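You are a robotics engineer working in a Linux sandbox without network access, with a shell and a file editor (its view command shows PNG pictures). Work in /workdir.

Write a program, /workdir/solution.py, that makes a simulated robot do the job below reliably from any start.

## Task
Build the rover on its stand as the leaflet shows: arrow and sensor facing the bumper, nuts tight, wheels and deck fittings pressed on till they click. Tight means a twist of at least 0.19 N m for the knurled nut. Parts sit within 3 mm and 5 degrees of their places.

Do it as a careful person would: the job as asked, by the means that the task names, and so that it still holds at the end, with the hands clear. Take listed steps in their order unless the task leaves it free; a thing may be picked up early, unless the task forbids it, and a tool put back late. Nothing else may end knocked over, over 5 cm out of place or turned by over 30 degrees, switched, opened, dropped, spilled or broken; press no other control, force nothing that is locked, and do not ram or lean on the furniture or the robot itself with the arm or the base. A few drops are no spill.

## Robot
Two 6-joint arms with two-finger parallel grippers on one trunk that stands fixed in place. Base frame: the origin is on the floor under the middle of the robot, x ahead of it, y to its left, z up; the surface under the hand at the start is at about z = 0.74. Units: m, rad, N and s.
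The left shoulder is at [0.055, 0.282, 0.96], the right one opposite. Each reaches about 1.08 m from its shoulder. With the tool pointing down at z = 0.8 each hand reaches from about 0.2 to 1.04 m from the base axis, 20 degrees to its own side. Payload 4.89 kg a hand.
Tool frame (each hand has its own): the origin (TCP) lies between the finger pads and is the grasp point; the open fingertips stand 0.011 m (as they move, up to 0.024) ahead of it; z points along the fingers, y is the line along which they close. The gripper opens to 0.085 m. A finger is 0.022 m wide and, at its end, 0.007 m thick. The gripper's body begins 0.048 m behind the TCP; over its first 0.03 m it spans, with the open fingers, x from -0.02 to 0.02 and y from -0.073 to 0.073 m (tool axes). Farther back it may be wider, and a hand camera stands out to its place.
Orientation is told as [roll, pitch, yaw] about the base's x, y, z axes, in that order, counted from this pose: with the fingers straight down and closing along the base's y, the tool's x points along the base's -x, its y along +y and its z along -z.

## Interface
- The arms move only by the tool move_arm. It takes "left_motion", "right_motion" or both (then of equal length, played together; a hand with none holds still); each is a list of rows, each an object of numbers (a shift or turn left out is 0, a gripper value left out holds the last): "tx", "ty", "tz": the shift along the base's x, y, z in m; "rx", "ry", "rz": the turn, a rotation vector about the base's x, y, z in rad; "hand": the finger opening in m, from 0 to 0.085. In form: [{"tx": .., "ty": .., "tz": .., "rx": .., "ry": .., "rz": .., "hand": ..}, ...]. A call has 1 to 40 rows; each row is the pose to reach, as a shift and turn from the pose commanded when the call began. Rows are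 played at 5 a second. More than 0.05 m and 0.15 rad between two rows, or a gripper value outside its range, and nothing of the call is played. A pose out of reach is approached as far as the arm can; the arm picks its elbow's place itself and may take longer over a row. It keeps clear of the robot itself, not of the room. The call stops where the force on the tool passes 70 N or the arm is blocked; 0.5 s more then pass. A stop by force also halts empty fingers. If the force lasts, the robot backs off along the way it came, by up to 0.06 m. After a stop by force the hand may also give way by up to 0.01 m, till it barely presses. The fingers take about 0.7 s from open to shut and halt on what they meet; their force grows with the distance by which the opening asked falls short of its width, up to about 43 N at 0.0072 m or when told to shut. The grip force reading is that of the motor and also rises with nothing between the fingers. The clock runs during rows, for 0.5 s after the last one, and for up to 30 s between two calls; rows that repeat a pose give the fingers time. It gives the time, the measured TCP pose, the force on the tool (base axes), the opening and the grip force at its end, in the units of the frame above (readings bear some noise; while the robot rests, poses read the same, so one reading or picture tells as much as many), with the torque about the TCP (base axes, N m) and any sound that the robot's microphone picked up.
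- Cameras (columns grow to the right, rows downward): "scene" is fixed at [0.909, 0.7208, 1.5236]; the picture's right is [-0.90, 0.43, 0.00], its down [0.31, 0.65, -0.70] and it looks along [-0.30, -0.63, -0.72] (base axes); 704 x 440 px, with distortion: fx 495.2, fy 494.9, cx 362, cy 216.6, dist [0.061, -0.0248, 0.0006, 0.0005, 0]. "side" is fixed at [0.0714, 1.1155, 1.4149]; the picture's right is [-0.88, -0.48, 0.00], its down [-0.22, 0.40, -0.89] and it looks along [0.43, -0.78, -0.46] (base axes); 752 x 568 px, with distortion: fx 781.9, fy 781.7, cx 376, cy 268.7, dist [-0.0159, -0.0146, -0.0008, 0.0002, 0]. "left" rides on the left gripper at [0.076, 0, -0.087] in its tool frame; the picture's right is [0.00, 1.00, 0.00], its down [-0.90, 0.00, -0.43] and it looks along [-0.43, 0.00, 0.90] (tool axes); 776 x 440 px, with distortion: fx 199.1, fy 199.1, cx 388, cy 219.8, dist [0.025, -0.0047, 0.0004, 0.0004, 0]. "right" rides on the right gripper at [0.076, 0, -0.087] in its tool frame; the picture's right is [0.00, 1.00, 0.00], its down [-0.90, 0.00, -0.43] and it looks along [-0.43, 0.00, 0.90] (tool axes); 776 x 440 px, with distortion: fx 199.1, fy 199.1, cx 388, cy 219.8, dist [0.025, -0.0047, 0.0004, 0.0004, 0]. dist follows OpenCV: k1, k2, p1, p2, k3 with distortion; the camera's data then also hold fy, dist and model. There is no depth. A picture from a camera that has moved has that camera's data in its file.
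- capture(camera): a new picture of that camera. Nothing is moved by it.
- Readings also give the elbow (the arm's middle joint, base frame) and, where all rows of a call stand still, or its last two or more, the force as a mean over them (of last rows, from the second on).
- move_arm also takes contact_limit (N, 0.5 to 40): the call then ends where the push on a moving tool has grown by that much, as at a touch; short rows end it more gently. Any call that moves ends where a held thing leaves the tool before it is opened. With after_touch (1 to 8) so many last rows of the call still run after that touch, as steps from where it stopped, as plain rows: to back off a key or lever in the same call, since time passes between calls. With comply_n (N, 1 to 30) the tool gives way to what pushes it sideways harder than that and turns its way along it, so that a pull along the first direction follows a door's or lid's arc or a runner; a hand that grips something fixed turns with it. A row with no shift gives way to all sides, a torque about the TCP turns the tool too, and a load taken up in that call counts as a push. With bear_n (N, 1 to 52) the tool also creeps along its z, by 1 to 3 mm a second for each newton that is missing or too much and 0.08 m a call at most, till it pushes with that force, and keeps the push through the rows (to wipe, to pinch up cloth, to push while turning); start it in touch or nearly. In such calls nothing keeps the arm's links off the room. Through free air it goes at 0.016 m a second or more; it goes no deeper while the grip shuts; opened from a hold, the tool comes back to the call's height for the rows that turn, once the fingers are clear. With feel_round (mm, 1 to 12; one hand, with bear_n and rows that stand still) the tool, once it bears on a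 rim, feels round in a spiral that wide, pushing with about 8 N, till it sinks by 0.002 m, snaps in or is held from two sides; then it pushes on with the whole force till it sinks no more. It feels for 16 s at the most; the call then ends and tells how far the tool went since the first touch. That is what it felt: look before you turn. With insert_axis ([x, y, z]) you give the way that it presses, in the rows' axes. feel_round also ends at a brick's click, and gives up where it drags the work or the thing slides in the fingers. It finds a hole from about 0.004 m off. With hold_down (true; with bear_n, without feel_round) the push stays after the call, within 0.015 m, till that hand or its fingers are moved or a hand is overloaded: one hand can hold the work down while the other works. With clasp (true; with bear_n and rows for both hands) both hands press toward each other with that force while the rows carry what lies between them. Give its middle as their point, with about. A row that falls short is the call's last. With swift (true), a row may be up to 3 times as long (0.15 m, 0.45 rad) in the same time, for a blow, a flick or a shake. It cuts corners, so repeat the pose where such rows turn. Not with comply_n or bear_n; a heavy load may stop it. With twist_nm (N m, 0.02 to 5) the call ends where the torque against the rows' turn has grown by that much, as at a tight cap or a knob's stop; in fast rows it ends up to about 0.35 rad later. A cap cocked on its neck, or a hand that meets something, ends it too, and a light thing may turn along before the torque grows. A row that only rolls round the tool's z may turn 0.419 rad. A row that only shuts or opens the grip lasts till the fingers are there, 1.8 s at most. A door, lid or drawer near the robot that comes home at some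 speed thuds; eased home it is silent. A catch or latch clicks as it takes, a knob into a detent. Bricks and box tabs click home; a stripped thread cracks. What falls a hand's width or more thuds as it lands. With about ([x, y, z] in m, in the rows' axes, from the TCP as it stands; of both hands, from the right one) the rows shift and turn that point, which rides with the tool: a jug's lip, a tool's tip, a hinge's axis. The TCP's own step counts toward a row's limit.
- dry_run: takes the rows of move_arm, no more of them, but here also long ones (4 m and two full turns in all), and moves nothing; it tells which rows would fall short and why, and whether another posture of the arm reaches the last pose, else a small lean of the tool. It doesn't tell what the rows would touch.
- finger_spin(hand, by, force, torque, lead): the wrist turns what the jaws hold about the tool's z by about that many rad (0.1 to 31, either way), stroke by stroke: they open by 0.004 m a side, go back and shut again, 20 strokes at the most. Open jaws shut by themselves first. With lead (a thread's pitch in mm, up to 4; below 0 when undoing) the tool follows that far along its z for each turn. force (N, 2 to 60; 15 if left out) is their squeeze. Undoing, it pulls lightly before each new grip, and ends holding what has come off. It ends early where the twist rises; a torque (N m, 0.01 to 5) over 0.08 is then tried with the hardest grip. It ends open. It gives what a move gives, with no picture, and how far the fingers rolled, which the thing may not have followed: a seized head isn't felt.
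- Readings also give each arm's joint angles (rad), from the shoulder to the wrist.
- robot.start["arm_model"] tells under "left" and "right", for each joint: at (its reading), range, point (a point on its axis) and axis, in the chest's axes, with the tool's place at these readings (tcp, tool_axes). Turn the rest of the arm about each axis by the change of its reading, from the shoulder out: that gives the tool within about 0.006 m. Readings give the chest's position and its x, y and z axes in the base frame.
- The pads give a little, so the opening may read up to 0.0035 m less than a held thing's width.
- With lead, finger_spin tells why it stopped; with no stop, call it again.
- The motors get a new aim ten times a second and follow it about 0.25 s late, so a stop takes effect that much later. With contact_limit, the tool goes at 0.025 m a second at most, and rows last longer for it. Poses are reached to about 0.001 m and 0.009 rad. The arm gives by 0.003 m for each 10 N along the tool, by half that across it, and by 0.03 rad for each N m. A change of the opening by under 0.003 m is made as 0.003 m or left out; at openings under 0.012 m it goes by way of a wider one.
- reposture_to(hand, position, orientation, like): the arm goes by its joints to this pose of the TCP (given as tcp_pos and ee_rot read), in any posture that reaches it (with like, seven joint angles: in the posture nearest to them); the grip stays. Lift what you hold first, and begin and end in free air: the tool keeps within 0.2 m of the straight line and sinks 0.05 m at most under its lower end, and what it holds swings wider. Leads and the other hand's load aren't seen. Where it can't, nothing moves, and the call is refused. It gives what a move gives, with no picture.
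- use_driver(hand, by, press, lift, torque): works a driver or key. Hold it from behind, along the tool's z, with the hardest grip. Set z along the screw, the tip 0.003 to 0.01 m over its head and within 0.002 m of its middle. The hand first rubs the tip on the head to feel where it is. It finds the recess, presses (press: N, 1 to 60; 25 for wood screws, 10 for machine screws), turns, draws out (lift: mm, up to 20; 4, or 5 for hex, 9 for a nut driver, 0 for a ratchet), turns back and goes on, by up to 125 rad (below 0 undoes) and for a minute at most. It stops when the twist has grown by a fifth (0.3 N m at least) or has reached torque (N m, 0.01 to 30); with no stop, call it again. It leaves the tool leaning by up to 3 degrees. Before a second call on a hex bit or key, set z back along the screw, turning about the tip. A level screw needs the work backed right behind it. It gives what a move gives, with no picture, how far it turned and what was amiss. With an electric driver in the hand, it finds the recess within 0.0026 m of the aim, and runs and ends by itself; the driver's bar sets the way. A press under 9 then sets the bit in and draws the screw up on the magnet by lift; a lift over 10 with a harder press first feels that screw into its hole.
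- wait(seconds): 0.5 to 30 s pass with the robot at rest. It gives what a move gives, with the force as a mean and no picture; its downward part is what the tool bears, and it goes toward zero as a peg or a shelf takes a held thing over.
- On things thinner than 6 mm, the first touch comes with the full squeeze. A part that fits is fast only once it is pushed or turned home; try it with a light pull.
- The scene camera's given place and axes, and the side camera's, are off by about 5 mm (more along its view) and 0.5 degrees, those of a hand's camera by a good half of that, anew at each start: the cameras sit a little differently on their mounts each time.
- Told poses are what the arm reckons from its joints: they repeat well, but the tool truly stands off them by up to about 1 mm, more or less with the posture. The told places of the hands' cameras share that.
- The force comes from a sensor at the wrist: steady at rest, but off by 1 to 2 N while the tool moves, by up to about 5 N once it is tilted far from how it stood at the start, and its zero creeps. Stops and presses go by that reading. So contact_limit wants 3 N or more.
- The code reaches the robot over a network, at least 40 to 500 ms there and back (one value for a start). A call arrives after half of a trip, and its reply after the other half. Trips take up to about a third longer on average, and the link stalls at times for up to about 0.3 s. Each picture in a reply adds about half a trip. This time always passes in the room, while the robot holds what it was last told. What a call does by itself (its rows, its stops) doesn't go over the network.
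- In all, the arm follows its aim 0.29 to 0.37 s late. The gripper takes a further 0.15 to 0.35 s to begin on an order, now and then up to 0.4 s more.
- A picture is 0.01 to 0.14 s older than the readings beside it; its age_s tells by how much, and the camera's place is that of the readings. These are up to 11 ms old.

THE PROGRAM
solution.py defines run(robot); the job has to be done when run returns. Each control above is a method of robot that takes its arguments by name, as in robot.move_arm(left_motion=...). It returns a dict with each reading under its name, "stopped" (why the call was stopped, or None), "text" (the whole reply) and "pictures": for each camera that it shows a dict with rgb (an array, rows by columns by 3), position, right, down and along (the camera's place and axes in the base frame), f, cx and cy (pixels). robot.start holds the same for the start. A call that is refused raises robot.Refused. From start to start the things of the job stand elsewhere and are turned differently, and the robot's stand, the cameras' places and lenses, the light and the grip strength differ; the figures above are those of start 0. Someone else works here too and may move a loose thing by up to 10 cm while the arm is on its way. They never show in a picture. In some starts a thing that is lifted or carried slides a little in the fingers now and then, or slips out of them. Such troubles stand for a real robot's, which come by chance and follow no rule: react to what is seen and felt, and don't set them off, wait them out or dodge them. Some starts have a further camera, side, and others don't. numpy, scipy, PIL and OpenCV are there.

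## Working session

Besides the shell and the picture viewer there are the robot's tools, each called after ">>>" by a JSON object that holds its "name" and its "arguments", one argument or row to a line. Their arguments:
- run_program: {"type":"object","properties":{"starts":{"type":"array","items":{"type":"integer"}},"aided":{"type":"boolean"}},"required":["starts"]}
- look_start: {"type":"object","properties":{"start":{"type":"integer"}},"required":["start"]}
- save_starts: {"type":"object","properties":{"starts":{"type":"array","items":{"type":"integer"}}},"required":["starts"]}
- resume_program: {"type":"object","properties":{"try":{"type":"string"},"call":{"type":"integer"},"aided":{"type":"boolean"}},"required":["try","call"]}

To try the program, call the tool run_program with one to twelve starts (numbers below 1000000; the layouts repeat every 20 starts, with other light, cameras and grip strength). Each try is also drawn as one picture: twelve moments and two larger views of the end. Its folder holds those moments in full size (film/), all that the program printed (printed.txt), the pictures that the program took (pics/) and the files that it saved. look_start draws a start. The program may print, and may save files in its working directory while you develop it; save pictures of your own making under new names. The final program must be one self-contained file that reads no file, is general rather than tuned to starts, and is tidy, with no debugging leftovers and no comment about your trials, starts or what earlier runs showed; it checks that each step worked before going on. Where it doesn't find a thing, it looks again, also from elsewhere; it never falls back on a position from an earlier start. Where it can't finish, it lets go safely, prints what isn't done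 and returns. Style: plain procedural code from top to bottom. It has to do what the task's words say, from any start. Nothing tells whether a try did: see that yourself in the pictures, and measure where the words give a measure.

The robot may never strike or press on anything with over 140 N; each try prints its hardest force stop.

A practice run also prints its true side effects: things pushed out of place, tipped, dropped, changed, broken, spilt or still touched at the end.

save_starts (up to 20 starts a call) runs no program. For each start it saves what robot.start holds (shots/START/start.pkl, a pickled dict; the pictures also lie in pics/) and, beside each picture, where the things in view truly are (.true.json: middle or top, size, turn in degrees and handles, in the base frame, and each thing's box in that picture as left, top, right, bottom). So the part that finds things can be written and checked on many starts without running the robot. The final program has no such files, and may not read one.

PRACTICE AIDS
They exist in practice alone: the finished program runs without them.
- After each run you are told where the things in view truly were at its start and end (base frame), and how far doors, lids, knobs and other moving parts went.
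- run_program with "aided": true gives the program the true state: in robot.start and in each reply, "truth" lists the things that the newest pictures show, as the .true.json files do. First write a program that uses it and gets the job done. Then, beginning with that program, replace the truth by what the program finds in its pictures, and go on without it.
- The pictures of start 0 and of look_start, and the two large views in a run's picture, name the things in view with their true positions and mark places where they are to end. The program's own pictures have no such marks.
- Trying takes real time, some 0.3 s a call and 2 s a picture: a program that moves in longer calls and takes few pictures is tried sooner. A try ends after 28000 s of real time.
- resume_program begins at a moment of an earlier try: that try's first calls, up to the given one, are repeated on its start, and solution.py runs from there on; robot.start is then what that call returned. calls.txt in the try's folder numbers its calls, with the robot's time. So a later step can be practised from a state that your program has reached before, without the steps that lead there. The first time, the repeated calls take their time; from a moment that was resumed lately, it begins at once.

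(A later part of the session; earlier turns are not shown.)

```bash
cd /workdir && cat src/g_room.py src/h_survey.py
```

```text
# ---------------------------------------------------------------- keeping clear

def gaps(things, points, reach=0.03):
    """How far each point is from the table and from those things that are within reach of it."""
    gap = points[:, 2] - TABLE
    low, high = points.min(0, initial=9) - reach, points.max(0, initial=-9) + reach
    for thing in things:
        corners = thing["shape"]["corners"]
        placed = apply(thing["pose"], corners)
        if (placed.max(0) > low).all() and (placed.min(0) < high).all():
            local = apply(inverse(thing["pose"]), points)
            near = np.flatnonzero(((local > corners.min(0) - reach) & (local < corners.max(0) + reach)).all(1))
            gap[near] = np.minimum(gap[near], depths(thing["shape"], local[near]).min(1))
    return gap


def thinned(points, spacing):
    return points[np.unique(np.floor(points / spacing), axis=0, return_index=True)[1]]


def gripper_points(opening):
    """Points on the gripper, close together on the fingers, and the room that each of them asks for."""
    shape = gripper_shape(opening)
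    if "probes" not in shape:
        points = np.vstack([shape["corners"], shape["edge points"], shape["skin"]])
        points = points[depths(shape, points).min(1) > -0.5 * MM]
        points = np.vstack([thinned(points[points[:, 2] > -0.02], 3.5 * MM), thinned(points[points[:, 2] <= -0.02], 0.01)])
        shape["probes"] = points, np.clip(0.15 * (-0.01 - points[:, 2]), 0, 6 * MM)
    return shape["probes"]


def clearance(things, tools, opening, load=np.zeros((0, 3)), reach=0.012):
    """The room left round the gripper and the points of its load, for each of the tool's poses."""
    points, margins = gripper_points(opening)
    points, margins = np.vstack([points, load]), np.r_[margins, np.zeros(len(load))]
    return np.array([min((gaps(things, apply(tool, points), reach) - margins).min(), reach) for tool in tools])


def link_ends(job, hand, joints):
    """The two ends of the forearm and of each link of the wrist."""
    points, _, tool = arm_frames(job[hand]["model"], np.array(joints))
    corners = np.vstack([points[3:6], apply(tool, -Z * 0.24)])
    return zip(corners, corners[1:])


def link_things(job, hand, joints):
    """The forearm and the wrist as things, with room to spare round them."""
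    things = []
    for start, end in link_ends(job, hand, joints):
        key = ("link", round(length(end - start) / MM, -1))
        if key not in SHAPES:
            SHAPES[key] = make_shape([rod("grey", 70, (-60, key[1] + 60))], 200)
        things.append({"shape": SHAPES[key], "pose": pose(start, turn_between(Z, end - start))})
    return things


def surroundings(job, hand):
    """All that a hand can meet or see: the things at rest, the other arm and what that one holds."""
    other = OTHER[hand]
    things = job["things"] + link_things(job, other, job["reply"][other + "_joint angles"])
    things.append({"shape": gripper_shape(read_opening(job, other)), "pose": job[other]["aim"]})
    if job[other]["held"]:
        job[other]["held"]["pose"] = job[other]["aim"] @ job[other]["grip"]
        things.append(job[other]["held"])
    return things


def can_reach(job, hand, things, tool):
    """Whether the arm reaches a pose with its forearm and wrist clear of the things."""
    joints = joints_at(job, hand, tool)
    if joints is None:
        return False
    points = np.vstack([np.linspace(start, end, 8) for start, end in link_ends(job, hand, joints)])
    return gaps(things, points, 0.08).min() > 0.07


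def raised(job, hand, tool, height):
    """A pose lifted to a height at least, and drawn toward the shoulder if it is out of reach there."""
    if tool[2, 3] >= height:
        return tool
    lifted = shifted(tool, Z * (height - tool[2, 3]))
    inward = unit((job[hand]["model"]["point"][0] - tool[:3, 3]) * (1, 1, 0))
    options = (shifted(lifted, inward * back) for back in np.arange(0, 0.12, 0.015))
    return next((option for option in options if joints_at(job, hand, option) is not None), lifted)


def travel(job, hand, goal, opening=None):
    """Go to a pose over the things: up, across and down. Returns whether the tool got there."""
    arm, things = job[hand], surroundings(job, hand)
    load = apply(arm["grip"], thinned(arm["held"]["shape"]["skin"], 5 * MM)) if arm["held"] else np.zeros((0, 3))
    width, routes = max(opening or 0, read_opening(job, hand)), []
    for height in min(arm["aim"][2, 3], goal[2, 3]) + np.arange(0, 0.2, 0.02):
        stops = [raised(job, hand, tool, height) for tool in (arm["aim"], goal)]
        crossing = [stops[0]] + way_between(arm["model"], *stops, 0.02)
        routes.append((clearance(things, crossing, width, load, 0.03).min(), stops))
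        if routes[-1][0] > 0.018:
            break
    room, (up, across) = max(routes, key=lambda route: route[0])
    if room < -5 * MM or up is not arm["aim"] and not move(job, hand, up):
        return False
    return move(job, hand, across, opening) and (across is goal or move(job, hand, goal, stride=0.03))


def parking_pose(job, hand):
    middle = centre_of(job["chassis"])[1] if job["chassis"] else 0
    return upright((0.45, middle + HANDS[hand] * 0.37, 1.0))


def park(job, hand):
    """Take a hand out of the other one's way."""
    goal = parking_pose(job, hand)
    return length(step_between(job[hand]["aim"], goal)) < 0.02 or travel(job, hand, goal)


# ---------------------------------------------------------------- looking

# Stances for looking: spin toward the other hand's side, lean, aside and height, as in viewpoint().
FROM_ABOVE = list(product((-0.7, 0, 0.7), (0, 0.5), (-0.75, 0, 0.75), (0.18,)))
FROM_THE_SIDE = list(product((0.4, 0.8, 1.2, 1.6, 2.0), (0.8, 1.0), (0,), (0.13,)))


def take_view(job, hand):
    picture = call(job, "capture", camera=hand)["pictures"][hand]
    view, arm = make_view(job, hand, picture), job[hand]
    arm["offsets"].append(read_tool(job, hand)[:3, 3] - (view["told"] @ inverse(CAMERA_MOUNT))[:3, 3])
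    arm["shift"] = np.mean(arm["offsets"][:15], axis=0)
    return view


def viewpoint(job, hand, point, spin, lean, aside, height):
    """A clear tool pose whose camera sees a point from a height or a little more, or None.

    lean tips the fingers away from the camera; aside puts the point that far to the side of the picture.
    """
    tool = upright((0, 0, 0), spin, lean * np.array([np.sin(spin), -np.cos(spin), 0]))
    ray, things = tool[:3, :3] @ (-0.12, aside, 1), surroundings(job, hand)
    for rise in (0, 0.025, 0.05):
        goal = shifted(tool, point + ray * (height + rise) / ray[2] - apply(tool, CAMERA_MOUNT[:3, 3]))
        if clearance(things, [goal], OPEN, reach=0.03)[0] > 0.019:
            return goal if can_reach(job, hand, things, goal) else None
    return None


def views_from(job, hand, goals):
    return [take_view(job, hand) for goal in goals if goal is not None and travel(job, hand, goal, OPEN)]


def look_round(job, hand, thing, count, stances=FROM_ABOVE, rays=()):
    """Take close views of a thing from directions that differ from one another and from the given rays."""
    others, centre, options, rays, views = without(surroundings(job, hand), thing), centre_of(thing), [], list(rays), []
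    skin = apply(thing["pose"], thinned(thing["shape"]["skin"], 0.3 * thing["shape"]["radius"]))
    for spin, lean, aside, height in stances:
        goal = viewpoint(job, hand, centre, -HANDS[hand] * spin, lean, aside, height)
        if goal is not None:
            eye = apply(goal, CAMERA_MOUNT[:3, 3])
            options.append((goal, centre - eye, (nearest_hit(others, eye, skin - eye)[0] < 0.97).mean()))
    while options and len(views) < count:
        merits = [min([angle(ray, other) for other in rays] + [1.1]) + min(angle(ray, -Z), 0.6) / 2 - 1.5 * hidden
                  - 2 * length(ray) - 0.15 * length(step_between(job[hand]["aim"], goal)) for goal, ray, hidden in options]
        goal, ray, _ = options.pop(int(np.argmax(merits)))
        rays.append(ray)
        views += views_from(job, hand, [goal])
    return views


def look_over(job, hand, middle, height=0.26):
    """Take views that cover about 0.4 m by 0.5 m of the bench round a point."""
    spots = [(-0.08, -0.1, 0), (0.08, -0.1, 0.3), (0.08, 0.1, 0.3), (-0.08, 0.1, 0)]
    return views_from(job, hand, [viewpoint(job, hand, np.array([middle[0] + ahead, middle[1] + HANDS[hand] * out, TABLE]),
                                            0, lean, 0, height) for ahead, out, lean in spots])


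# ---------------------------------------------------------------- knowing where everything is

PART_COUNTS = {"deck": 1, "motor": 4, "wheel": 4, "battery": 1, "sensor": 1, "board": 1, "beacon": 1, "nut": 2, "antenna": 1}
ANTENNA_SOCKET = pose(np.array([-125.5, 135.6, 9.4]) * MM)
TRAY_TOP = TABLE + 8.7 * MM
BENCH_HALF = (0.32, 0.58)


def hand_for(job, point):
    return "left" if point[1] > centre_of(job["chassis"])[1] else "right"


def mounted_parts(job):
    return [step["part"] for step in job["steps"] if step["part"]]


def loose_parts(job, *kinds):
    return [thing for thing in without(job["things"], *mounted_parts(job)) if thing["kind"] in (kinds or PART_COUNTS)]


def count_missing(job, kind):
    return PART_COUNTS[kind] - sum(thing["kind"] == kind for thing in job["things"])


def find_chassis(job):
    """Look over the bench from high up, and from farther out if that is not enough. Returns the views."""
    views = []
    for ahead, spin in ((0.52, 0), (0.66, 0.5), (0.42, -0.5)):
        for hand, side in HANDS.items():
            views += views_from(job, hand, [upright((ahead + more, side * out, 1.07), side * spin, -Y * lean)
                                            for more, out, lean in ((0, 0.14, 0), (0.08, 0.14, 0.3), (0, 0.36, 0))])
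            balance_colours(job, hand, [view for view in views if view["hand"] == hand])
        job["things"] = find(job, "chassis", views, [], (0.7, 0), (0.35, 0.5))
        if job["things"]:
            job["chassis"] = job["things"][0]
            break
    return views


def find_furniture(job, views):
    """Find what the arms must keep clear of: the leaflet, the bin and the walls by it."""
    for kind, hand, offset, half in (("leaflet", "left", (0.3, 0, 0), (0.15, 0.25)), ("bin", "right", (0.2, -0.5, 0), (0.25, 0.25))):
        middle = centre_of(job["chassis"]) + offset
        for height in (0.33, 0.38):
            views = views + views_from(job, hand, [viewpoint(job, hand, middle, HANDS[hand] * spin, 0.6, 0, height)
                                                   for spin in ((-0.6, -0.1) if hand == "left" else (0.1, 0.6))])
            found = find(job, kind, views, job["things"], middle, half)
            if found:
                walls = [make_thing("walls", pose(found[0]["pose"][:3, 3]))] if kind == "bin" else []
                job["things"] += found + walls
                break
        park(job, hand)


def fit_cameras(job, views):
    for hand in HANDS:
        near = [part for part in loose_parts(job) if hand_for(job, centre_of(part)) == hand]
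        fit_camera(job, hand, [job["chassis"]] + near, views)


def add_trays(job):
    """Each tray is known by the two motors or the two wheels that stand side by side on it."""
    for hand, side in HANDS.items():
        for kind, inset in (("motor", 0), ("wheel", 0.0855)):
            pair = sorted((part["pose"][:3, 3] for part in loose_parts(job, kind) if hand_for(job, centre_of(part)) == hand),
                          key=lambda point: side * point[0])
            if len(pair) == 2 and abs(length(pair[1] - pair[0]) - 0.0855) < 0.005:
                across = unit((pair[1] - pair[0]) * (1, 1, 0))
                axes = np.c_[across, np.cross(Z, across), Z]
                at = (pair[0] + pair[1]) / 2 - axes[:, 1] * inset
                job["things"].append(make_thing(hand + " tray", pose((at[0], at[1], TRAY_TOP), axes)))
                break


def add_parts(job, views, kinds):
    for kind in kinds:
        if missing := count_missing(job, kind):
            job["things"] += find(job, kind, views, job["things"], centre_of(job["chassis"]), BENCH_HALF, missing)


def survey(job):
    """Find the chassis, the furniture and the parts, and how the hands' cameras sit."""
    high_views = find_chassis(job)
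    if not job["chassis"]:
        return False
    find_furniture(job, high_views)
    middle, views = centre_of(job["chassis"]), []
    for hand, side in HANDS.items():
        stances = ((-1.5, 0), (-1, 0.55), (0, 0), (0, 0.55), (1, 0.55), (1.5, 0))
        own = views_from(job, hand, [viewpoint(job, hand, middle, side * spin, lean, 0, 0.2) for spin, lean in stances])
        job["chassis"].update(best_fit(job, job["chassis"], own, []))
        fit_camera(job, hand, [job["chassis"]], own)
        views += own + look_over(job, hand, middle + (0.06, side * 0.3, 0))
        park(job, hand)
    for _ in range(2):
        add_parts(job, views + high_views, ("deck", "motor", "wheel"))
        fit_cameras(job, views)
    add_trays(job)
    for tray in loose_parts(job, "right tray"):
        antenna = best_fit(job, dict(make_thing("antenna", tray["pose"] @ ANTENNA_SOCKET), match=0), views, job["things"])
        job["things"] += [antenna] if is_found(antenna) else []
    add_parts(job, views + high_views, PART_COUNTS)
    return True


def whole_rover(job):
    """The chassis and the parts on it as one thing, and a list of them."""
    pieces, to_chassis = [job["chassis"]] + mounted_parts(job), inverse(job["chassis"]["pose"])
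    SHAPES["rover"] = make_shape([placed(part, to_chassis @ piece["pose"])
                                  for piece in pieces for part in piece["shape"]["solids"]], 4)
    return make_thing("rover", job["chassis"]["pose"]), pieces


def carry_along(job, rover, pieces):
    motion = rover["pose"] @ inverse(job["chassis"]["pose"])
    for piece in pieces:
        piece["pose"] = nudged(motion @ piece["pose"], np.zeros(6))


def follow_rover(job, views, extras=(), helper=None):
    """Bring the rover's pose up to date, as its stand may slide. Returns whether the views bear it out.

    Views from both hands agree only to about a millimetre; so the camera of a helper is moved to suit.
    """
    rover, pieces = whole_rover(job)
    firm = [firmness((3 * MM, 3 * MM, MM, 0.002, 0.002, 0.03))] + [firmness([MM] * 3 + [0.001] * 3)] * bool(helper)
    outline, = fit_edges(job, [rover], firm, views, without(job["things"], *pieces) + list(extras), (5, 3, 1.5), helper)
    if outline > 0.35:
        carry_along(job, rover, pieces)
    return outline > 0.35


def find_rover(job, hand):
    """Look for the rover where its stand has moved too far to follow."""
    views = look_over(job, hand, centre_of(job["chassis"]))
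    rover, pieces = whole_rover(job)
    others = without(surroundings(job, hand), *pieces)
    for rover in find(job, "rover", views, others, centre_of(rover), (0.2, 0.2)):
        carry_along(job, rover, pieces)
    park(job, hand)


def refit(job, thing, views, thorough=True):
    """Fit a known thing to new views. Returns whether it is still about there."""
    others, views = without(job["things"], thing), views_of(job, views, thing, 5)
    if thorough:
        fit = best_fit(job, thing, views, others)
    else:
        fit = refined(job, thing, views, others, patches_round(job, thing, views, others), [0.002] * 3 + [0.1] * 3)
    if is_found(fit):
        thing.update(fit)
    return is_found(fit)


def seems_gone(job, thing, views):
    """Whether the views show bare bench where a thing should be."""
    patches = patches_round(job, thing, views, without(job["things"], thing))
    return colour_match(thing["shape"], thing["pose"][None], patches)[0] < -0.05


def search(job, kind, middle):
    """Look round a point of the bench for missing parts of a kind, and add those that a close look bears out."""
    hand = hand_for(job, middle)
    park(job, OTHER[hand])
    for part in find(job, kind, look_over(job, hand, middle), job["things"], middle, (0.2, 0.25), count_missing(job, kind) + 1):
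        if count_missing(job, kind) and refit(job, part, look_round(job, hand, part, 3)):
            job["things"].append(part)


def examine(job, hand, part):
    """Look closely at a loose part and its neighbours. Returns the views, or none if it is no longer there."""
    park(job, OTHER[hand])
    views = look_round(job, hand, part, 3)
    for other in without(loose_parts(job), part):
        if length(centre_of(other) - centre_of(part)) < 0.14 and not refit(job, other, views, thorough=False):
            if seems_gone(job, other, views) and not refit(job, other, views):
                job["things"] = without(job["things"], other)
                job["things"] += find(job, other["kind"], views, job["things"], centre_of(other), (0.13, 0.13))
    if refit(job, part, views):
        return views
    job["things"] = without(job["things"], part)
    search(job, part["kind"], centre_of(part))
    return []


def locate(job, kind, seat):
    """The loose part of a kind that lies nearest to a seat. While any is missing, the bench is searched for it first."""
    for (ahead, out), side in product(((0, 0.06), (0.06, 0.3), (-0.2, 0.22), (0.1, 0.4)), (-1, 1)):
        if count_missing(job, kind):
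            search(job, kind, centre_of(job["chassis"]) + (ahead, side * out, 0) + job["random"].uniform(-0.04, 0.04, 3))
    return min(loose_parts(job, kind), key=lambda part: length(centre_of(part) - seat[:3, 3]), default=None)
```

```bash
cd /workdir && cat src/i_grasp.py src/j_handle.py
```

```text
# ---------------------------------------------------------------- choosing a grasp

# Where a part may be pinched: the middle of the place, its half sizes (mm) and the axis along which the fingers close.
PINCHES = {
    "motor": [((0, -10.6, 0), (12.65, 10, 12), 0)],
    "battery": [((0, 0, 0), (8, 34.5, 11), 1), ((0, 0, 0), (15.4, 8, 11), 0)],
    "deck": [((0, 0, -4), (8, 28.1, 4), 1)],
    "nut": [((0, 0, 2.8), (12.4, 0, 4.7), 0)],
    "wheel": [((0, 0, 0), (27.85, 8, 0), 0)],
    "board": [((0, 0, 6.4), (18.1, 8, 6.4), 0), ((0, 0, 6.4), (8, 24.5, 6.4), 1)],
    "sensor": [((1.4, 0, 53.6), (7, 22.5, 11), 1), ((0, 0, 28), (7.75, 7.75, 11), 1), ((0, 0, 28), (7.75, 7.75, 11), 0)],
    "antenna": [((0, 0, 16), (6.3, 0, 8), 0)],
    "beacon": [((0, 0, 14), (9.05, 0, 8.5), 0), ((0, 0, 10.3), (2, 2, 17.5), 2)],
}
# The sides that are up when a part is laid down on its way (Z for the others), and the places for that, aside of the rover.
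REST_SIDES = {"nut": [Z, X], "sensor": [X + 0.13 * Z, -X, -Z], "beacon": [X], "antenna": [X - 0.07 * Z], "board": [Z, X]}
REST_SPOTS = (0.07, -0.04, 0.18, 0.29)
GRASPS = {}
MOST_LEAN = 1.1
SPREAD = 8 * MM
HOVER = 0.03
BACK_OFF = pose((0, 0, -0.04))


def room_on_part(points, tool, opening):
    """The room between a part's points and the gripper as it comes along its z to a pose."""
    local = apply(inverse(tool), points)
    return depths(gripper_shape(opening), np.vstack([local + Z * back for back in (-3 * MM, 0.01, 0.025)])).min()


def grasps_of(kind):
    """The grasps that hold a part well: the tool's poses in the part's frame, the widths and the costs."""
    if kind not in GRASPS:
        points, grasps = thinned(SHAPES[kind]["skin"], 3 * MM), []
        for middle, half, axis in PINCHES[kind]:
            middle, half, closing = np.array(middle) * MM, np.array(half) * MM, np.eye(3)[axis]
            width, options = 2 * half[axis], []
            patch = middle + np.array(list(product(np.linspace(-1, 1, 7), repeat=3))) * half * (1 - closing)
            for turn in range(24):
                approach = Rotation.from_rotvec(closing * turn * np.pi / 12).apply(np.roll(closing, 1))
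                centred = pose(middle, np.c_[np.cross(closing, approach), closing, approach])
                for bite, aside in product((1.5, 3, 4.5, 6.5, 9, 12), (-8, -5, -2.5, 0, 2.5, 5, 8)):
                    tool = centred @ pose((aside * MM, 0, bite * MM - fingertip(width)))
                    across, _, ahead = apply(inverse(tool), patch).T
                    inset = np.minimum(11 * MM - np.abs(across), fingertip(width) - ahead)
                    hold = np.sqrt(np.clip(inset / (8 * MM), 0, 1)).mean()
                    if hold > 0.35 and room_on_part(points, tool, width + 4 * MM) > 0:
                        tightness = max(1 - room_on_part(points, tool, width + SPREAD) / (3 * MM), 0)
                        options.append((tool, hold - 0.01 * abs(aside) - 0.4 * tightness))
            best = max(hold for _, hold in options)
            grasps += [(tool @ pose(turn=Z * spin), width, 1 - hold / best) for tool, hold in options for spin in (0, np.pi)]
        GRASPS[kind] = [np.array(column) for column in zip(*grasps)]
    return GRASPS[kind]


def rough_grasps(part):
    """Grasps from above on a part just as it lies; it may roll into line as the fingers shut."""
    shape, tip, grasps = part["shape"], fingertip(0.03), []
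    for middle in {pinch[0] for pinch in PINCHES[part["kind"]]}:
        for turn, lean, bite, aside in product(range(12), (-0.35, 0, 0.35), (3, 5, 8), range(-20, 21, 5)):
            tool = inverse(part["pose"]) @ upright(apply(part["pose"], np.array(middle) * MM), turn * np.pi / 12)
            tool = tool @ pose(turn=Y * lean) @ pose((aside * MM, 0, bite * MM - tip))
            across, between, ahead = apply(inverse(tool), shape["skin"]).T
            inside = (np.abs(across) < 11 * MM) & (ahead < tip - MM)
            if inside.any() and np.ptp(between[inside]) < OPEN - SPREAD:
                ends = between[inside].min(), between[inside].max()
                touches = [inside & (np.abs(between - end) < 1.5 * MM) for end in ends]
                slant = max(np.abs(shape["skin normals"][touch] @ tool[:3, 0]).mean() for touch in touches)
                off_middle = max(abs(across[touch].mean()) for touch in touches)
                tool, width = tool @ pose(Y * np.mean(ends)), np.ptp(ends) + MM
                if slant < 0.4 and off_middle < 7 * MM and room_on_part(shape["skin"], tool, width + SPREAD) > 2 * MM:
                    cost = slant + off_middle / 0.02 + 0.08 * (8 - bite) + 0.02 * abs(aside)
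                    grasps += [(tool @ pose(turn=Z * spin), width, cost) for spin in (0, np.pi)]
    return [np.array(column) for column in zip(*grasps)]


def spaced_twins(kind, at):
    """At most 24 of a part's twin poses, beginning with the one whose x axis lies most level."""
    options = twins(kind, at)
    return np.roll(options, -np.argmin(np.abs(options[:, 2, 0])), 0)[::len(options) // 24 or 1]


def crowding(job, room):
    """The cost of having only so much room round the hand."""
    return np.where(room < job["least room"], np.inf, 0.6 * np.maximum(1 - room / (4.5 * MM), 0) ** 2)


def stance_cost(job, hand, things, tool, width, reached):
    """What speaks against holding a part with the tool in this pose; reached keeps what is known of the arm's reach."""
    room = 1.0
    for opening, back in ((width + SPREAD, 0), (width, 0), (width + SPREAD, 0.012), (width + SPREAD, 0.03)):
        room = min(room, clearance(things, [tool @ pose((0, 0, -back))], opening)[0])
        if np.isinf(crowding(job, room)):
            return np.inf
    key = tuple(np.round(tool[:3].ravel() * 50))
    if key not in reached:
        parked = link_things(job, OTHER[hand], joints_at(job, OTHER[hand], parking_pose(job, OTHER[hand])))
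        reached[key] = all(can_reach(job, hand, things + parked, stop) for stop in (shifted(tool, Z * HOVER), tool @ BACK_OFF, tool))
    return crowding(job, room) if reached[key] else np.inf


def rate_stances(job, hand, things, kind, tools, widths, places):
    """The tool's poses for all grasps on a part in all twins of these (pose, cost) places, and the least each can cost."""
    poses = np.vstack([spaced_twins(kind, at) for at, _ in places])
    stances = poses @ tools[:, None]
    lean = np.arccos(np.clip(-stances[..., 2, 2], -1, 1))
    spin = np.arctan2(-stances[..., 1, 0], -stances[..., 0, 0]) + 0.1 * HANDS[hand]
    posture = np.where(lean < MOST_LEAN, 0.5 * lean ** 2 + 0.03 * np.abs(spin), np.inf)
    posture += np.repeat([cost for _, cost in places], len(poses) // len(places))
    for tool in job["failed stances"]:
        near = np.linalg.norm(stances[..., :3, 3] - tool[:3, 3], axis=-1) < 8 * MM
        posture += 0.3 * (near & (np.abs(stances[..., :3, 1] @ tool[:3, 1]) > 0.95) & (stances[..., :3, 2] @ tool[:3, 2] > 0.95))
    grasp, twin = np.nonzero(np.isfinite(posture))
    room, opening = np.zeros(lean.shape), widths[grasp] + SPREAD
    tips = [np.c_[np.full(len(grasp), across), side * (opening / 2 + out), fingertip(opening), np.ones(len(grasp))]
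            for across, side, out in product((-11 * MM, 11 * MM), (-1, 1), (0, 7 * MM))]
    room[grasp, twin] = np.min([gaps(things, np.einsum("nij,nj->ni", stances[grasp, twin, :3], tip), 5 * MM) for tip in tips], 0)
    return {"poses": poses, "stances": stances, "posture": posture, "costs": posture + crowding(job, room),
            "checked": np.zeros(lean.shape, bool)}


def plan_grasp(job, hand, part, places, to_seat=False, grasps=None):
    """The best way for a hand to take a part so that it can be put into one of the (pose, cost) places, or None."""
    tools, widths, costs = grasps or grasps_of(part["kind"])
    if to_seat and part["kind"] == "nut":
        costs = np.where((tools[:, 2, 2] < -0.999) & (np.linalg.norm(tools[:, :2, 3], axis=1) < MM), costs, np.inf)
    things, reached = without(job["things"], part), {}
    ends = [rate_stances(job, hand, things, part["kind"], tools, widths, end) for end in ([(part["pose"], 0)], places)]
    totals = costs + sum(end["costs"].min(1) for end in ends)
    while np.isfinite(totals.min()):
        best = totals.argmin()
        chosen = [(end, (best, end["costs"][best].argmin())) for end in ends]
        unchecked = [(end, at) for end, at in chosen if not end["checked"][at]]
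        if not unchecked:
            start, goal = (end["poses"][at[1]] for end, at in chosen)
            return {"hand": hand, "part": part, "grasp": tools[best], "width": widths[best], "start": start, "goal": goal,
                    "to seat": to_seat, "cost": totals[best]}
        end, at = unchecked[0]
        end["checked"][at] = True
        end["costs"][at] = end["posture"][at] + stance_cost(job, hand, things, end["stances"][at], widths[best], reached)
        totals[best] = costs[best] + sum(end["costs"][best].min() for end in ends)
    return None


def plan_mounting(job, part, seat):
    """A way straight to the seat, with the nearer hand if it can."""
    near = hand_for(job, centre_of(part))
    hands = (near, OTHER[near]) if abs((centre_of(part) - centre_of(job["chassis"]))[1]) < 0.15 else (near,)
    return next(filter(None, (plan_grasp(job, hand, part, [(seat, 0)], to_seat=True) for hand in hands)), None)


def rest_poses(job, hand, part, sides=None, over=2 * MM, spots=REST_SPOTS):
    """Poses in which a part lies just over the free strip of bench in front of the rover, with one of these sides up."""
    kind, middle = part["kind"], centre_of(job["chassis"])
    known = [centre_of(thing) for thing in [job["chassis"]] + without(loose_parts(job), part)]
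    spot = max((middle + (-0.18, HANDS[hand] * out, 0) for out in spots),
               key=lambda spot: min(0.105, *(length((spot - other)[:2]) for other in known)))
    axis, count = SYMMETRY.get(kind, (Z, 1))
    return [shifted(set_on_table(kind, resting(kind, spot, up, yaw)), Z * over) for up in sides or REST_SIDES.get(kind, [Z])
            for yaw in np.arange(0, 2 * np.pi / (count if abs(axis @ up) > 0.99 else 1), np.pi / 4)]


def plan_removal(job, part):
    """A way to lay a part down well out of the way."""
    hand = hand_for(job, centre_of(part))
    return plan_grasp(job, hand, part, [(at, 0) for at in rest_poses(job, hand, part, spots=REST_SPOTS[::-1])])


def plan_turning(job, part, seat):
    """A way to lay a part down so that it can go on from there to its seat in the fewest moves."""
    hand, lifted = hand_for(job, centre_of(part)), dict(job, things=without(job["things"], part))
    rests = rest_poses(job, hand, part)
    lying = [dict(part, pose=set_on_table(part["kind"], at)) for at in rests]
    onward = (plan_mounting(lifted, thing, seat) for thing in lying)
    for _ in range(4):
        places = [(at, plan["cost"]) for at, plan in zip(rests, onward) if plan]
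        if places and (plan := plan_grasp(job, hand, part, places)):
            return plan
        onward = (places and plan_grasp(lifted, hand, thing, places) for thing in lying)
    return None


def plan_rough_move(job, part):
    """A way to carry a part into the open just as it lies, to settle there; if that has not helped, to tip it over."""
    hand, grasps = hand_for(job, centre_of(part)), rough_grasps(part)
    tips = job["random"].normal(size=(4, 3)) * 0.5 if part["times laid"] else [0]
    places = [(at, 0) for at in rest_poses(job, hand, part, [unit(part["pose"][2, :3] + tip) for tip in tips], 6 * MM)]
    return grasps and plan_grasp(job, hand, part, places, grasps=grasps)


def plan_clearing(job, part):
    """A way to take away a neighbour that keeps the hand from a part."""
    near = sorted(without(loose_parts(job), part), key=lambda other: length(centre_of(other) - centre_of(part)))[:4]
    for ignored in [[other] for other in near] + [near]:
        if ignored and plan_removal(dict(job, things=without(job["things"], *ignored)), part):
            return next(filter(None, (plan_removal(job, other) for other in ignored)), None)
    return None


def plan_move(job, part, seat):
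    """The next move toward a seat.

    The fingers may graze what lies about only where there is no other move, or where laying the part down has not helped.
    """
    for job["least room"] in (0.8 * MM, -0.4 * MM, -1.6 * MM)[min((part["times laid"] + 1) // 2, 2):]:
        plan = plan_mounting(job, part, seat)
        if not plan and plan_removal(job, part):
            plan = plan_turning(job, part, seat)
        elif not plan:
            plan = plan_clearing(job, part) or plan_rough_move(job, part)
        if plan:
            return plan
    return plan_rough_move(job, part)


# ---------------------------------------------------------------- handling parts

GIVE = 0.3 * MM  # of the arm, for each newton


def grips(job, hand, width):
    return abs(read_opening(job, hand) - width) < 3.5 * MM


def let_go(job, hand, width):
    """Open the fingers a little and draw the hand back along them."""
    arm = job[hand]
    set_fingers(job, hand, width + SPREAD)
    if arm["held"]:
        job["things"].append(arm["held"])
        arm["held"]["pose"], arm["held"] = read_tool(job, hand) @ arm["grip"], None
    slide(job, hand, arm["aim"] @ BACK_OFF, 0.008)
    correct_aim(job, hand)


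def still_holds(job, hand):
    """Whether the part is still between the fingers. One that has slipped out is looked for."""
    arm = job[hand]
    if arm["held"] and not grips(job, hand, arm["width"]):
        kind, arm["held"] = arm["held"]["kind"], None
        print(f"The {kind} has slipped out of the {hand} hand.")
        let_go(job, hand, max(arm["width"], read_opening(job, hand)))
        search(job, kind, arm["aim"][:3, 3])
    return arm["held"] is not None


def approach(job, hand, goal, way, distance):
    """Feel along a way to a goal pose of the tool. Returns how far short of it the tool stays."""
    job[hand]["idle force"] = read_force(job, hand)
    if slide(job, hand, shifted(goal, -way * distance), 4 * MM, contact_limit=8):
        slide(job, hand, goal, 1.2 * MM, contact_limit=5)
    return (goal[:3, 3] - read_tool(job, hand)[:3, 3]) @ way


def grip(job, plan, views):
    """Shut the hand on a part as planned. Returns whether it is between the fingers."""
    hand, part, width = plan["hand"], plan["part"], plan["width"]
    arm, part["pose"] = job[hand], nearest_twin(part["kind"], part["pose"], plan["start"])
    change = step_between(plan["start"], part["pose"])
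    if length(change[:3]) > 4 * MM or length(change[3:]) > 0.1:
        return False
    if not travel(job, hand, part["pose"] @ plan["grasp"] @ BACK_OFF, width + SPREAD):
        job["failed stances"].append(part["pose"] @ plan["grasp"])
        return False
    view = take_view(job, hand)
    if seems_gone(job, part, [view]):
        return False
    refit(job, part, views + [view], thorough=False)
    goal = part["pose"] @ plan["grasp"]
    move(job, hand, goal @ BACK_OFF)
    if approach(job, hand, goal, goal[:3, 2], 6 * MM) < 2.5 * MM:
        set_fingers(job, hand, 0)
        if not plan["to seat"] and width / 2 < read_opening(job, hand) < width:
            width = read_opening(job, hand)
        if grips(job, hand, width):
            job["things"] = without(job["things"], part)
            arm.update(held=part, grip=inverse(plan["grasp"]), width=width)
            return True
    job["failed stances"].append(goal)
    let_go(job, hand, max(width, read_opening(job, hand) - SPREAD))
    return False


def way_out(job, part):
    """The least shift along the bench after which a part can be lifted without catching under the rover."""
    rover, points = [job["chassis"]] + mounted_parts(job), apply(part["pose"], part["shape"]["skin"])
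    low = points[points[:, 2] < job["chassis"]["pose"][2, 3] - 3 * MM]

    def room(shift):
        stages = [shift / 2 + Z * 2 * MM] + [shift + Z * rise for rise in np.arange(4, 40, 4) * MM]
        return min(gaps(rover, low + stage).min(initial=0) for stage in stages)

    turns = np.arange(8) * np.pi / 4
    return max([np.zeros(3)] + [out * np.array([np.cos(turn), np.sin(turn), 0]) for out in (0.01, 0.02, 0.035) for turn in turns], key=room)


def lift(job, hand):
    """Raise the gripped part gently off what it lies on. Returns whether it has come up in the hand."""
    arm = job[hand]
    aside = way_out(job, arm["held"])
    shifts = [aside + Z * 2 * MM, Z * 0.012] if aside.any() else [Z * 0.012]
    if all(slide(job, hand, shifted(arm["aim"], shift), 2.5 * MM, contact_limit=9) for shift in shifts):
        move(job, hand, shifted(arm["aim"], Z * 0.025))
    elif still_holds(job, hand):
        job["failed stances"].append(arm["aim"])
        let_go(job, hand, arm["width"])
    return still_holds(job, hand)


def lay_down(job, hand, goal):
    """Set the held part down in a pose on the bench and let go of it, if the hand gets there."""
    arm = job[hand]
    tool = goal @ inverse(arm["grip"])
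    if not travel(job, hand, shifted(tool, Z * HOVER)):
        job["failed stances"].append(tool)
    elif approach(job, hand, shifted(tool, -Z * 6 * MM), -Z, 0.016) < HOVER and still_holds(job, hand):
        arm["held"]["times laid"] += 1
        let_go(job, hand, arm["width"])


def put_aside(job, hand):
    """Lay what a hand may still hold on the free strip of bench, as well as the grasp allows."""
    arm = job[hand]
    for up in (REST_SIDES.get(arm["held"]["kind"], [Z]) + ANY_SIDE if arm["held"] else []):
        if not still_holds(job, hand):
            return
        rests = np.vstack([spaced_twins(arm["held"]["kind"], at) for at in rest_poses(job, hand, arm["held"], [up])])
        tools = [tool for tool in rests @ inverse(arm["grip"]) if angle(tool[:3, 2], -Z) < MOST_LEAN]
        tools.sort(key=lambda tool: length(step_between(arm["aim"], tool)))
        tool = next((tool for tool in tools if stance_cost(job, hand, job["things"], tool, arm["width"], {}) < 1), None)
        if tool is not None:
            lay_down(job, hand, tool @ arm["grip"])
    if still_holds(job, hand):
        spot = rest_poses(job, hand, arm["held"])[0][:3, 3]
        lay_down(job, hand, set_on_table(arm["held"]["kind"], upright(spot) @ arm["grip"]))


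def line_up(job, hand, carrier):
    """With a part held by the rover, measure both anew, the other hand's camera giving a second direction.

    carrier is the part that is to take the held one, if that is not the chassis.
    """
    arm, helper = job[hand], OTHER[hand]
    held, tool = arm["held"], arm["aim"]
    held["pose"] = tool @ arm["grip"]
    views = look_round(job, helper, held, 1, FROM_THE_SIDE, [centre_of(held) - apply(tool, CAMERA_MOUNT[:3, 3])])
    views = [take_view(job, hand)] + views
    park(job, helper)
    tool, grippers = tool_pose(job, views[0]), [own_gripper(job, view) for view in views]
    held["pose"], for_now = tool @ arm["grip"], {**job, helper: dict(job[helper])}
    if not follow_rover(for_now, views, grippers + [held], helper):
        park(job, hand)
        find_rover(job, helper)
        return False
    if carrier:
        fit_edges(for_now, [carrier], [firmness([0.5 * MM] * 3 + [0.01] * 3)], views,
                  without(job["things"], carrier) + grippers + [held], (2, 1.5))
    others, axes = job["things"] + grippers, tool[:3, :3]
    patches = patches_round(for_now, held, views, others)
    slid = climb(job, held["shape"], held["pose"][None], patches, np.array([3 * MM, 0, 4 * MM, 0, 0.15, 0]), (1,) * 8, axes)
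    fits = [refined(for_now, dict(held, pose=at), views, others, patches, (2 * MM, 0.4 * MM, 2 * MM, 0.01, 0.06, 0.01), axes)
            for at in (held["pose"], slid[0])]
    fit = fits[1] if fits[1]["match"] > fits[0]["match"] + 0.05 else fits[0]
    arm["grip"] = inverse(tool) @ fit["pose"]
    return fit["match"] > 0.3


def push(job, shifts):
    """Shift one hand or both in a single step. Returns the forces on them."""
    motions = {}
    for hand, shift in shifts.items():
        goal = shifted(job[hand]["aim"], shift)
        motions[hand + "_motion"], job[hand]["aim"] = rows_for(job[hand]["aim"], [goal, goal]), goal
    call(job, "move_arm", **motions)
    return {hand: read_force(job, hand) - job[hand]["idle force"] for hand in shifts}


def ease_in(job, hand, goal, way, force):
    """Push on toward a goal pose with up to so much force, giving way sideways. Returns how far short the tool stays."""
    felt, shorts = push(job, {hand: np.zeros(3)})[hand], []
    while True:
        shorts.append((goal[:3, 3] - read_tool(job, hand)[:3, 3]) @ way)
        if shorts[-1] < 0.7 * MM or len(shorts) > 5 and shorts[-5] - shorts[-1] < 0.8 * MM:
            break
        load = -felt @ way
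        ahead = np.clip((force - load) * GIVE * 0.6, -MM, MM)
        felt = push(job, {hand: way * ahead + (felt + way * load) * GIVE * 0.6})[hand]
    push(job, {hand: felt * GIVE * 0.6})
    return shorts[-1]


def bear_on(job, ways, force, steps, clicks=np.inf):
    """Push hands along their ways in small steps, up to a force or a count of clicks, and ease off sideways forces."""
    forces = push(job, {hand: np.zeros(3) for hand in ways})
    for _ in range(steps):
        load = np.mean([-forces[hand] @ way for hand, way in ways.items()])
        if job["clicks"] >= clicks or load > force or not all(grips(job, hand, job[hand]["width"]) for hand in ways):
            break
        forces = push(job, {hand: way * 1.3 * MM + (forces[hand] + way * load) * GIVE / 3 for hand, way in ways.items()})
    return forces


def press_home(job, ways, clicks):
    """Press the part in each of these hands along its way until the count of clicks is reached.

    Returns whether all are fast. Where a click was not heard, a light pull tells.
    """
    forces = bear_on(job, ways, 32, 25, clicks)
    for _ in range(6):
        if max(map(length, forces.values())) > 3.5:
            forces = push(job, {hand: force * GIVE * 0.8 for hand, force in forces.items()})
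    if job["clicks"] >= clicks:
        return True
    places = {hand: job[hand]["aim"][:3, 3] for hand in ways}
    forces = bear_on(job, {hand: -way for hand, way in ways.items()}, 5, 6)
    push(job, {hand: place - job[hand]["aim"][:3, 3] for hand, place in places.items()})
    return all(forces[hand] @ way > 4 for hand, way in ways.items())


def tighten(job, hand):
    """Spin the held nut down its stud. Returns whether the twist rose to the torque that makes it tight."""
    arm, is_tight = job[hand], False
    for _ in range(7):
        reason = call(job, "finger_spin", hand=hand, by=31, force=15, torque=0.26, lead=1.0)["stopped"]
        if reason:
            is_tight = "torque" in reason
            break
    arm["aim"] = read_tool(job, hand)
    return is_tight
```

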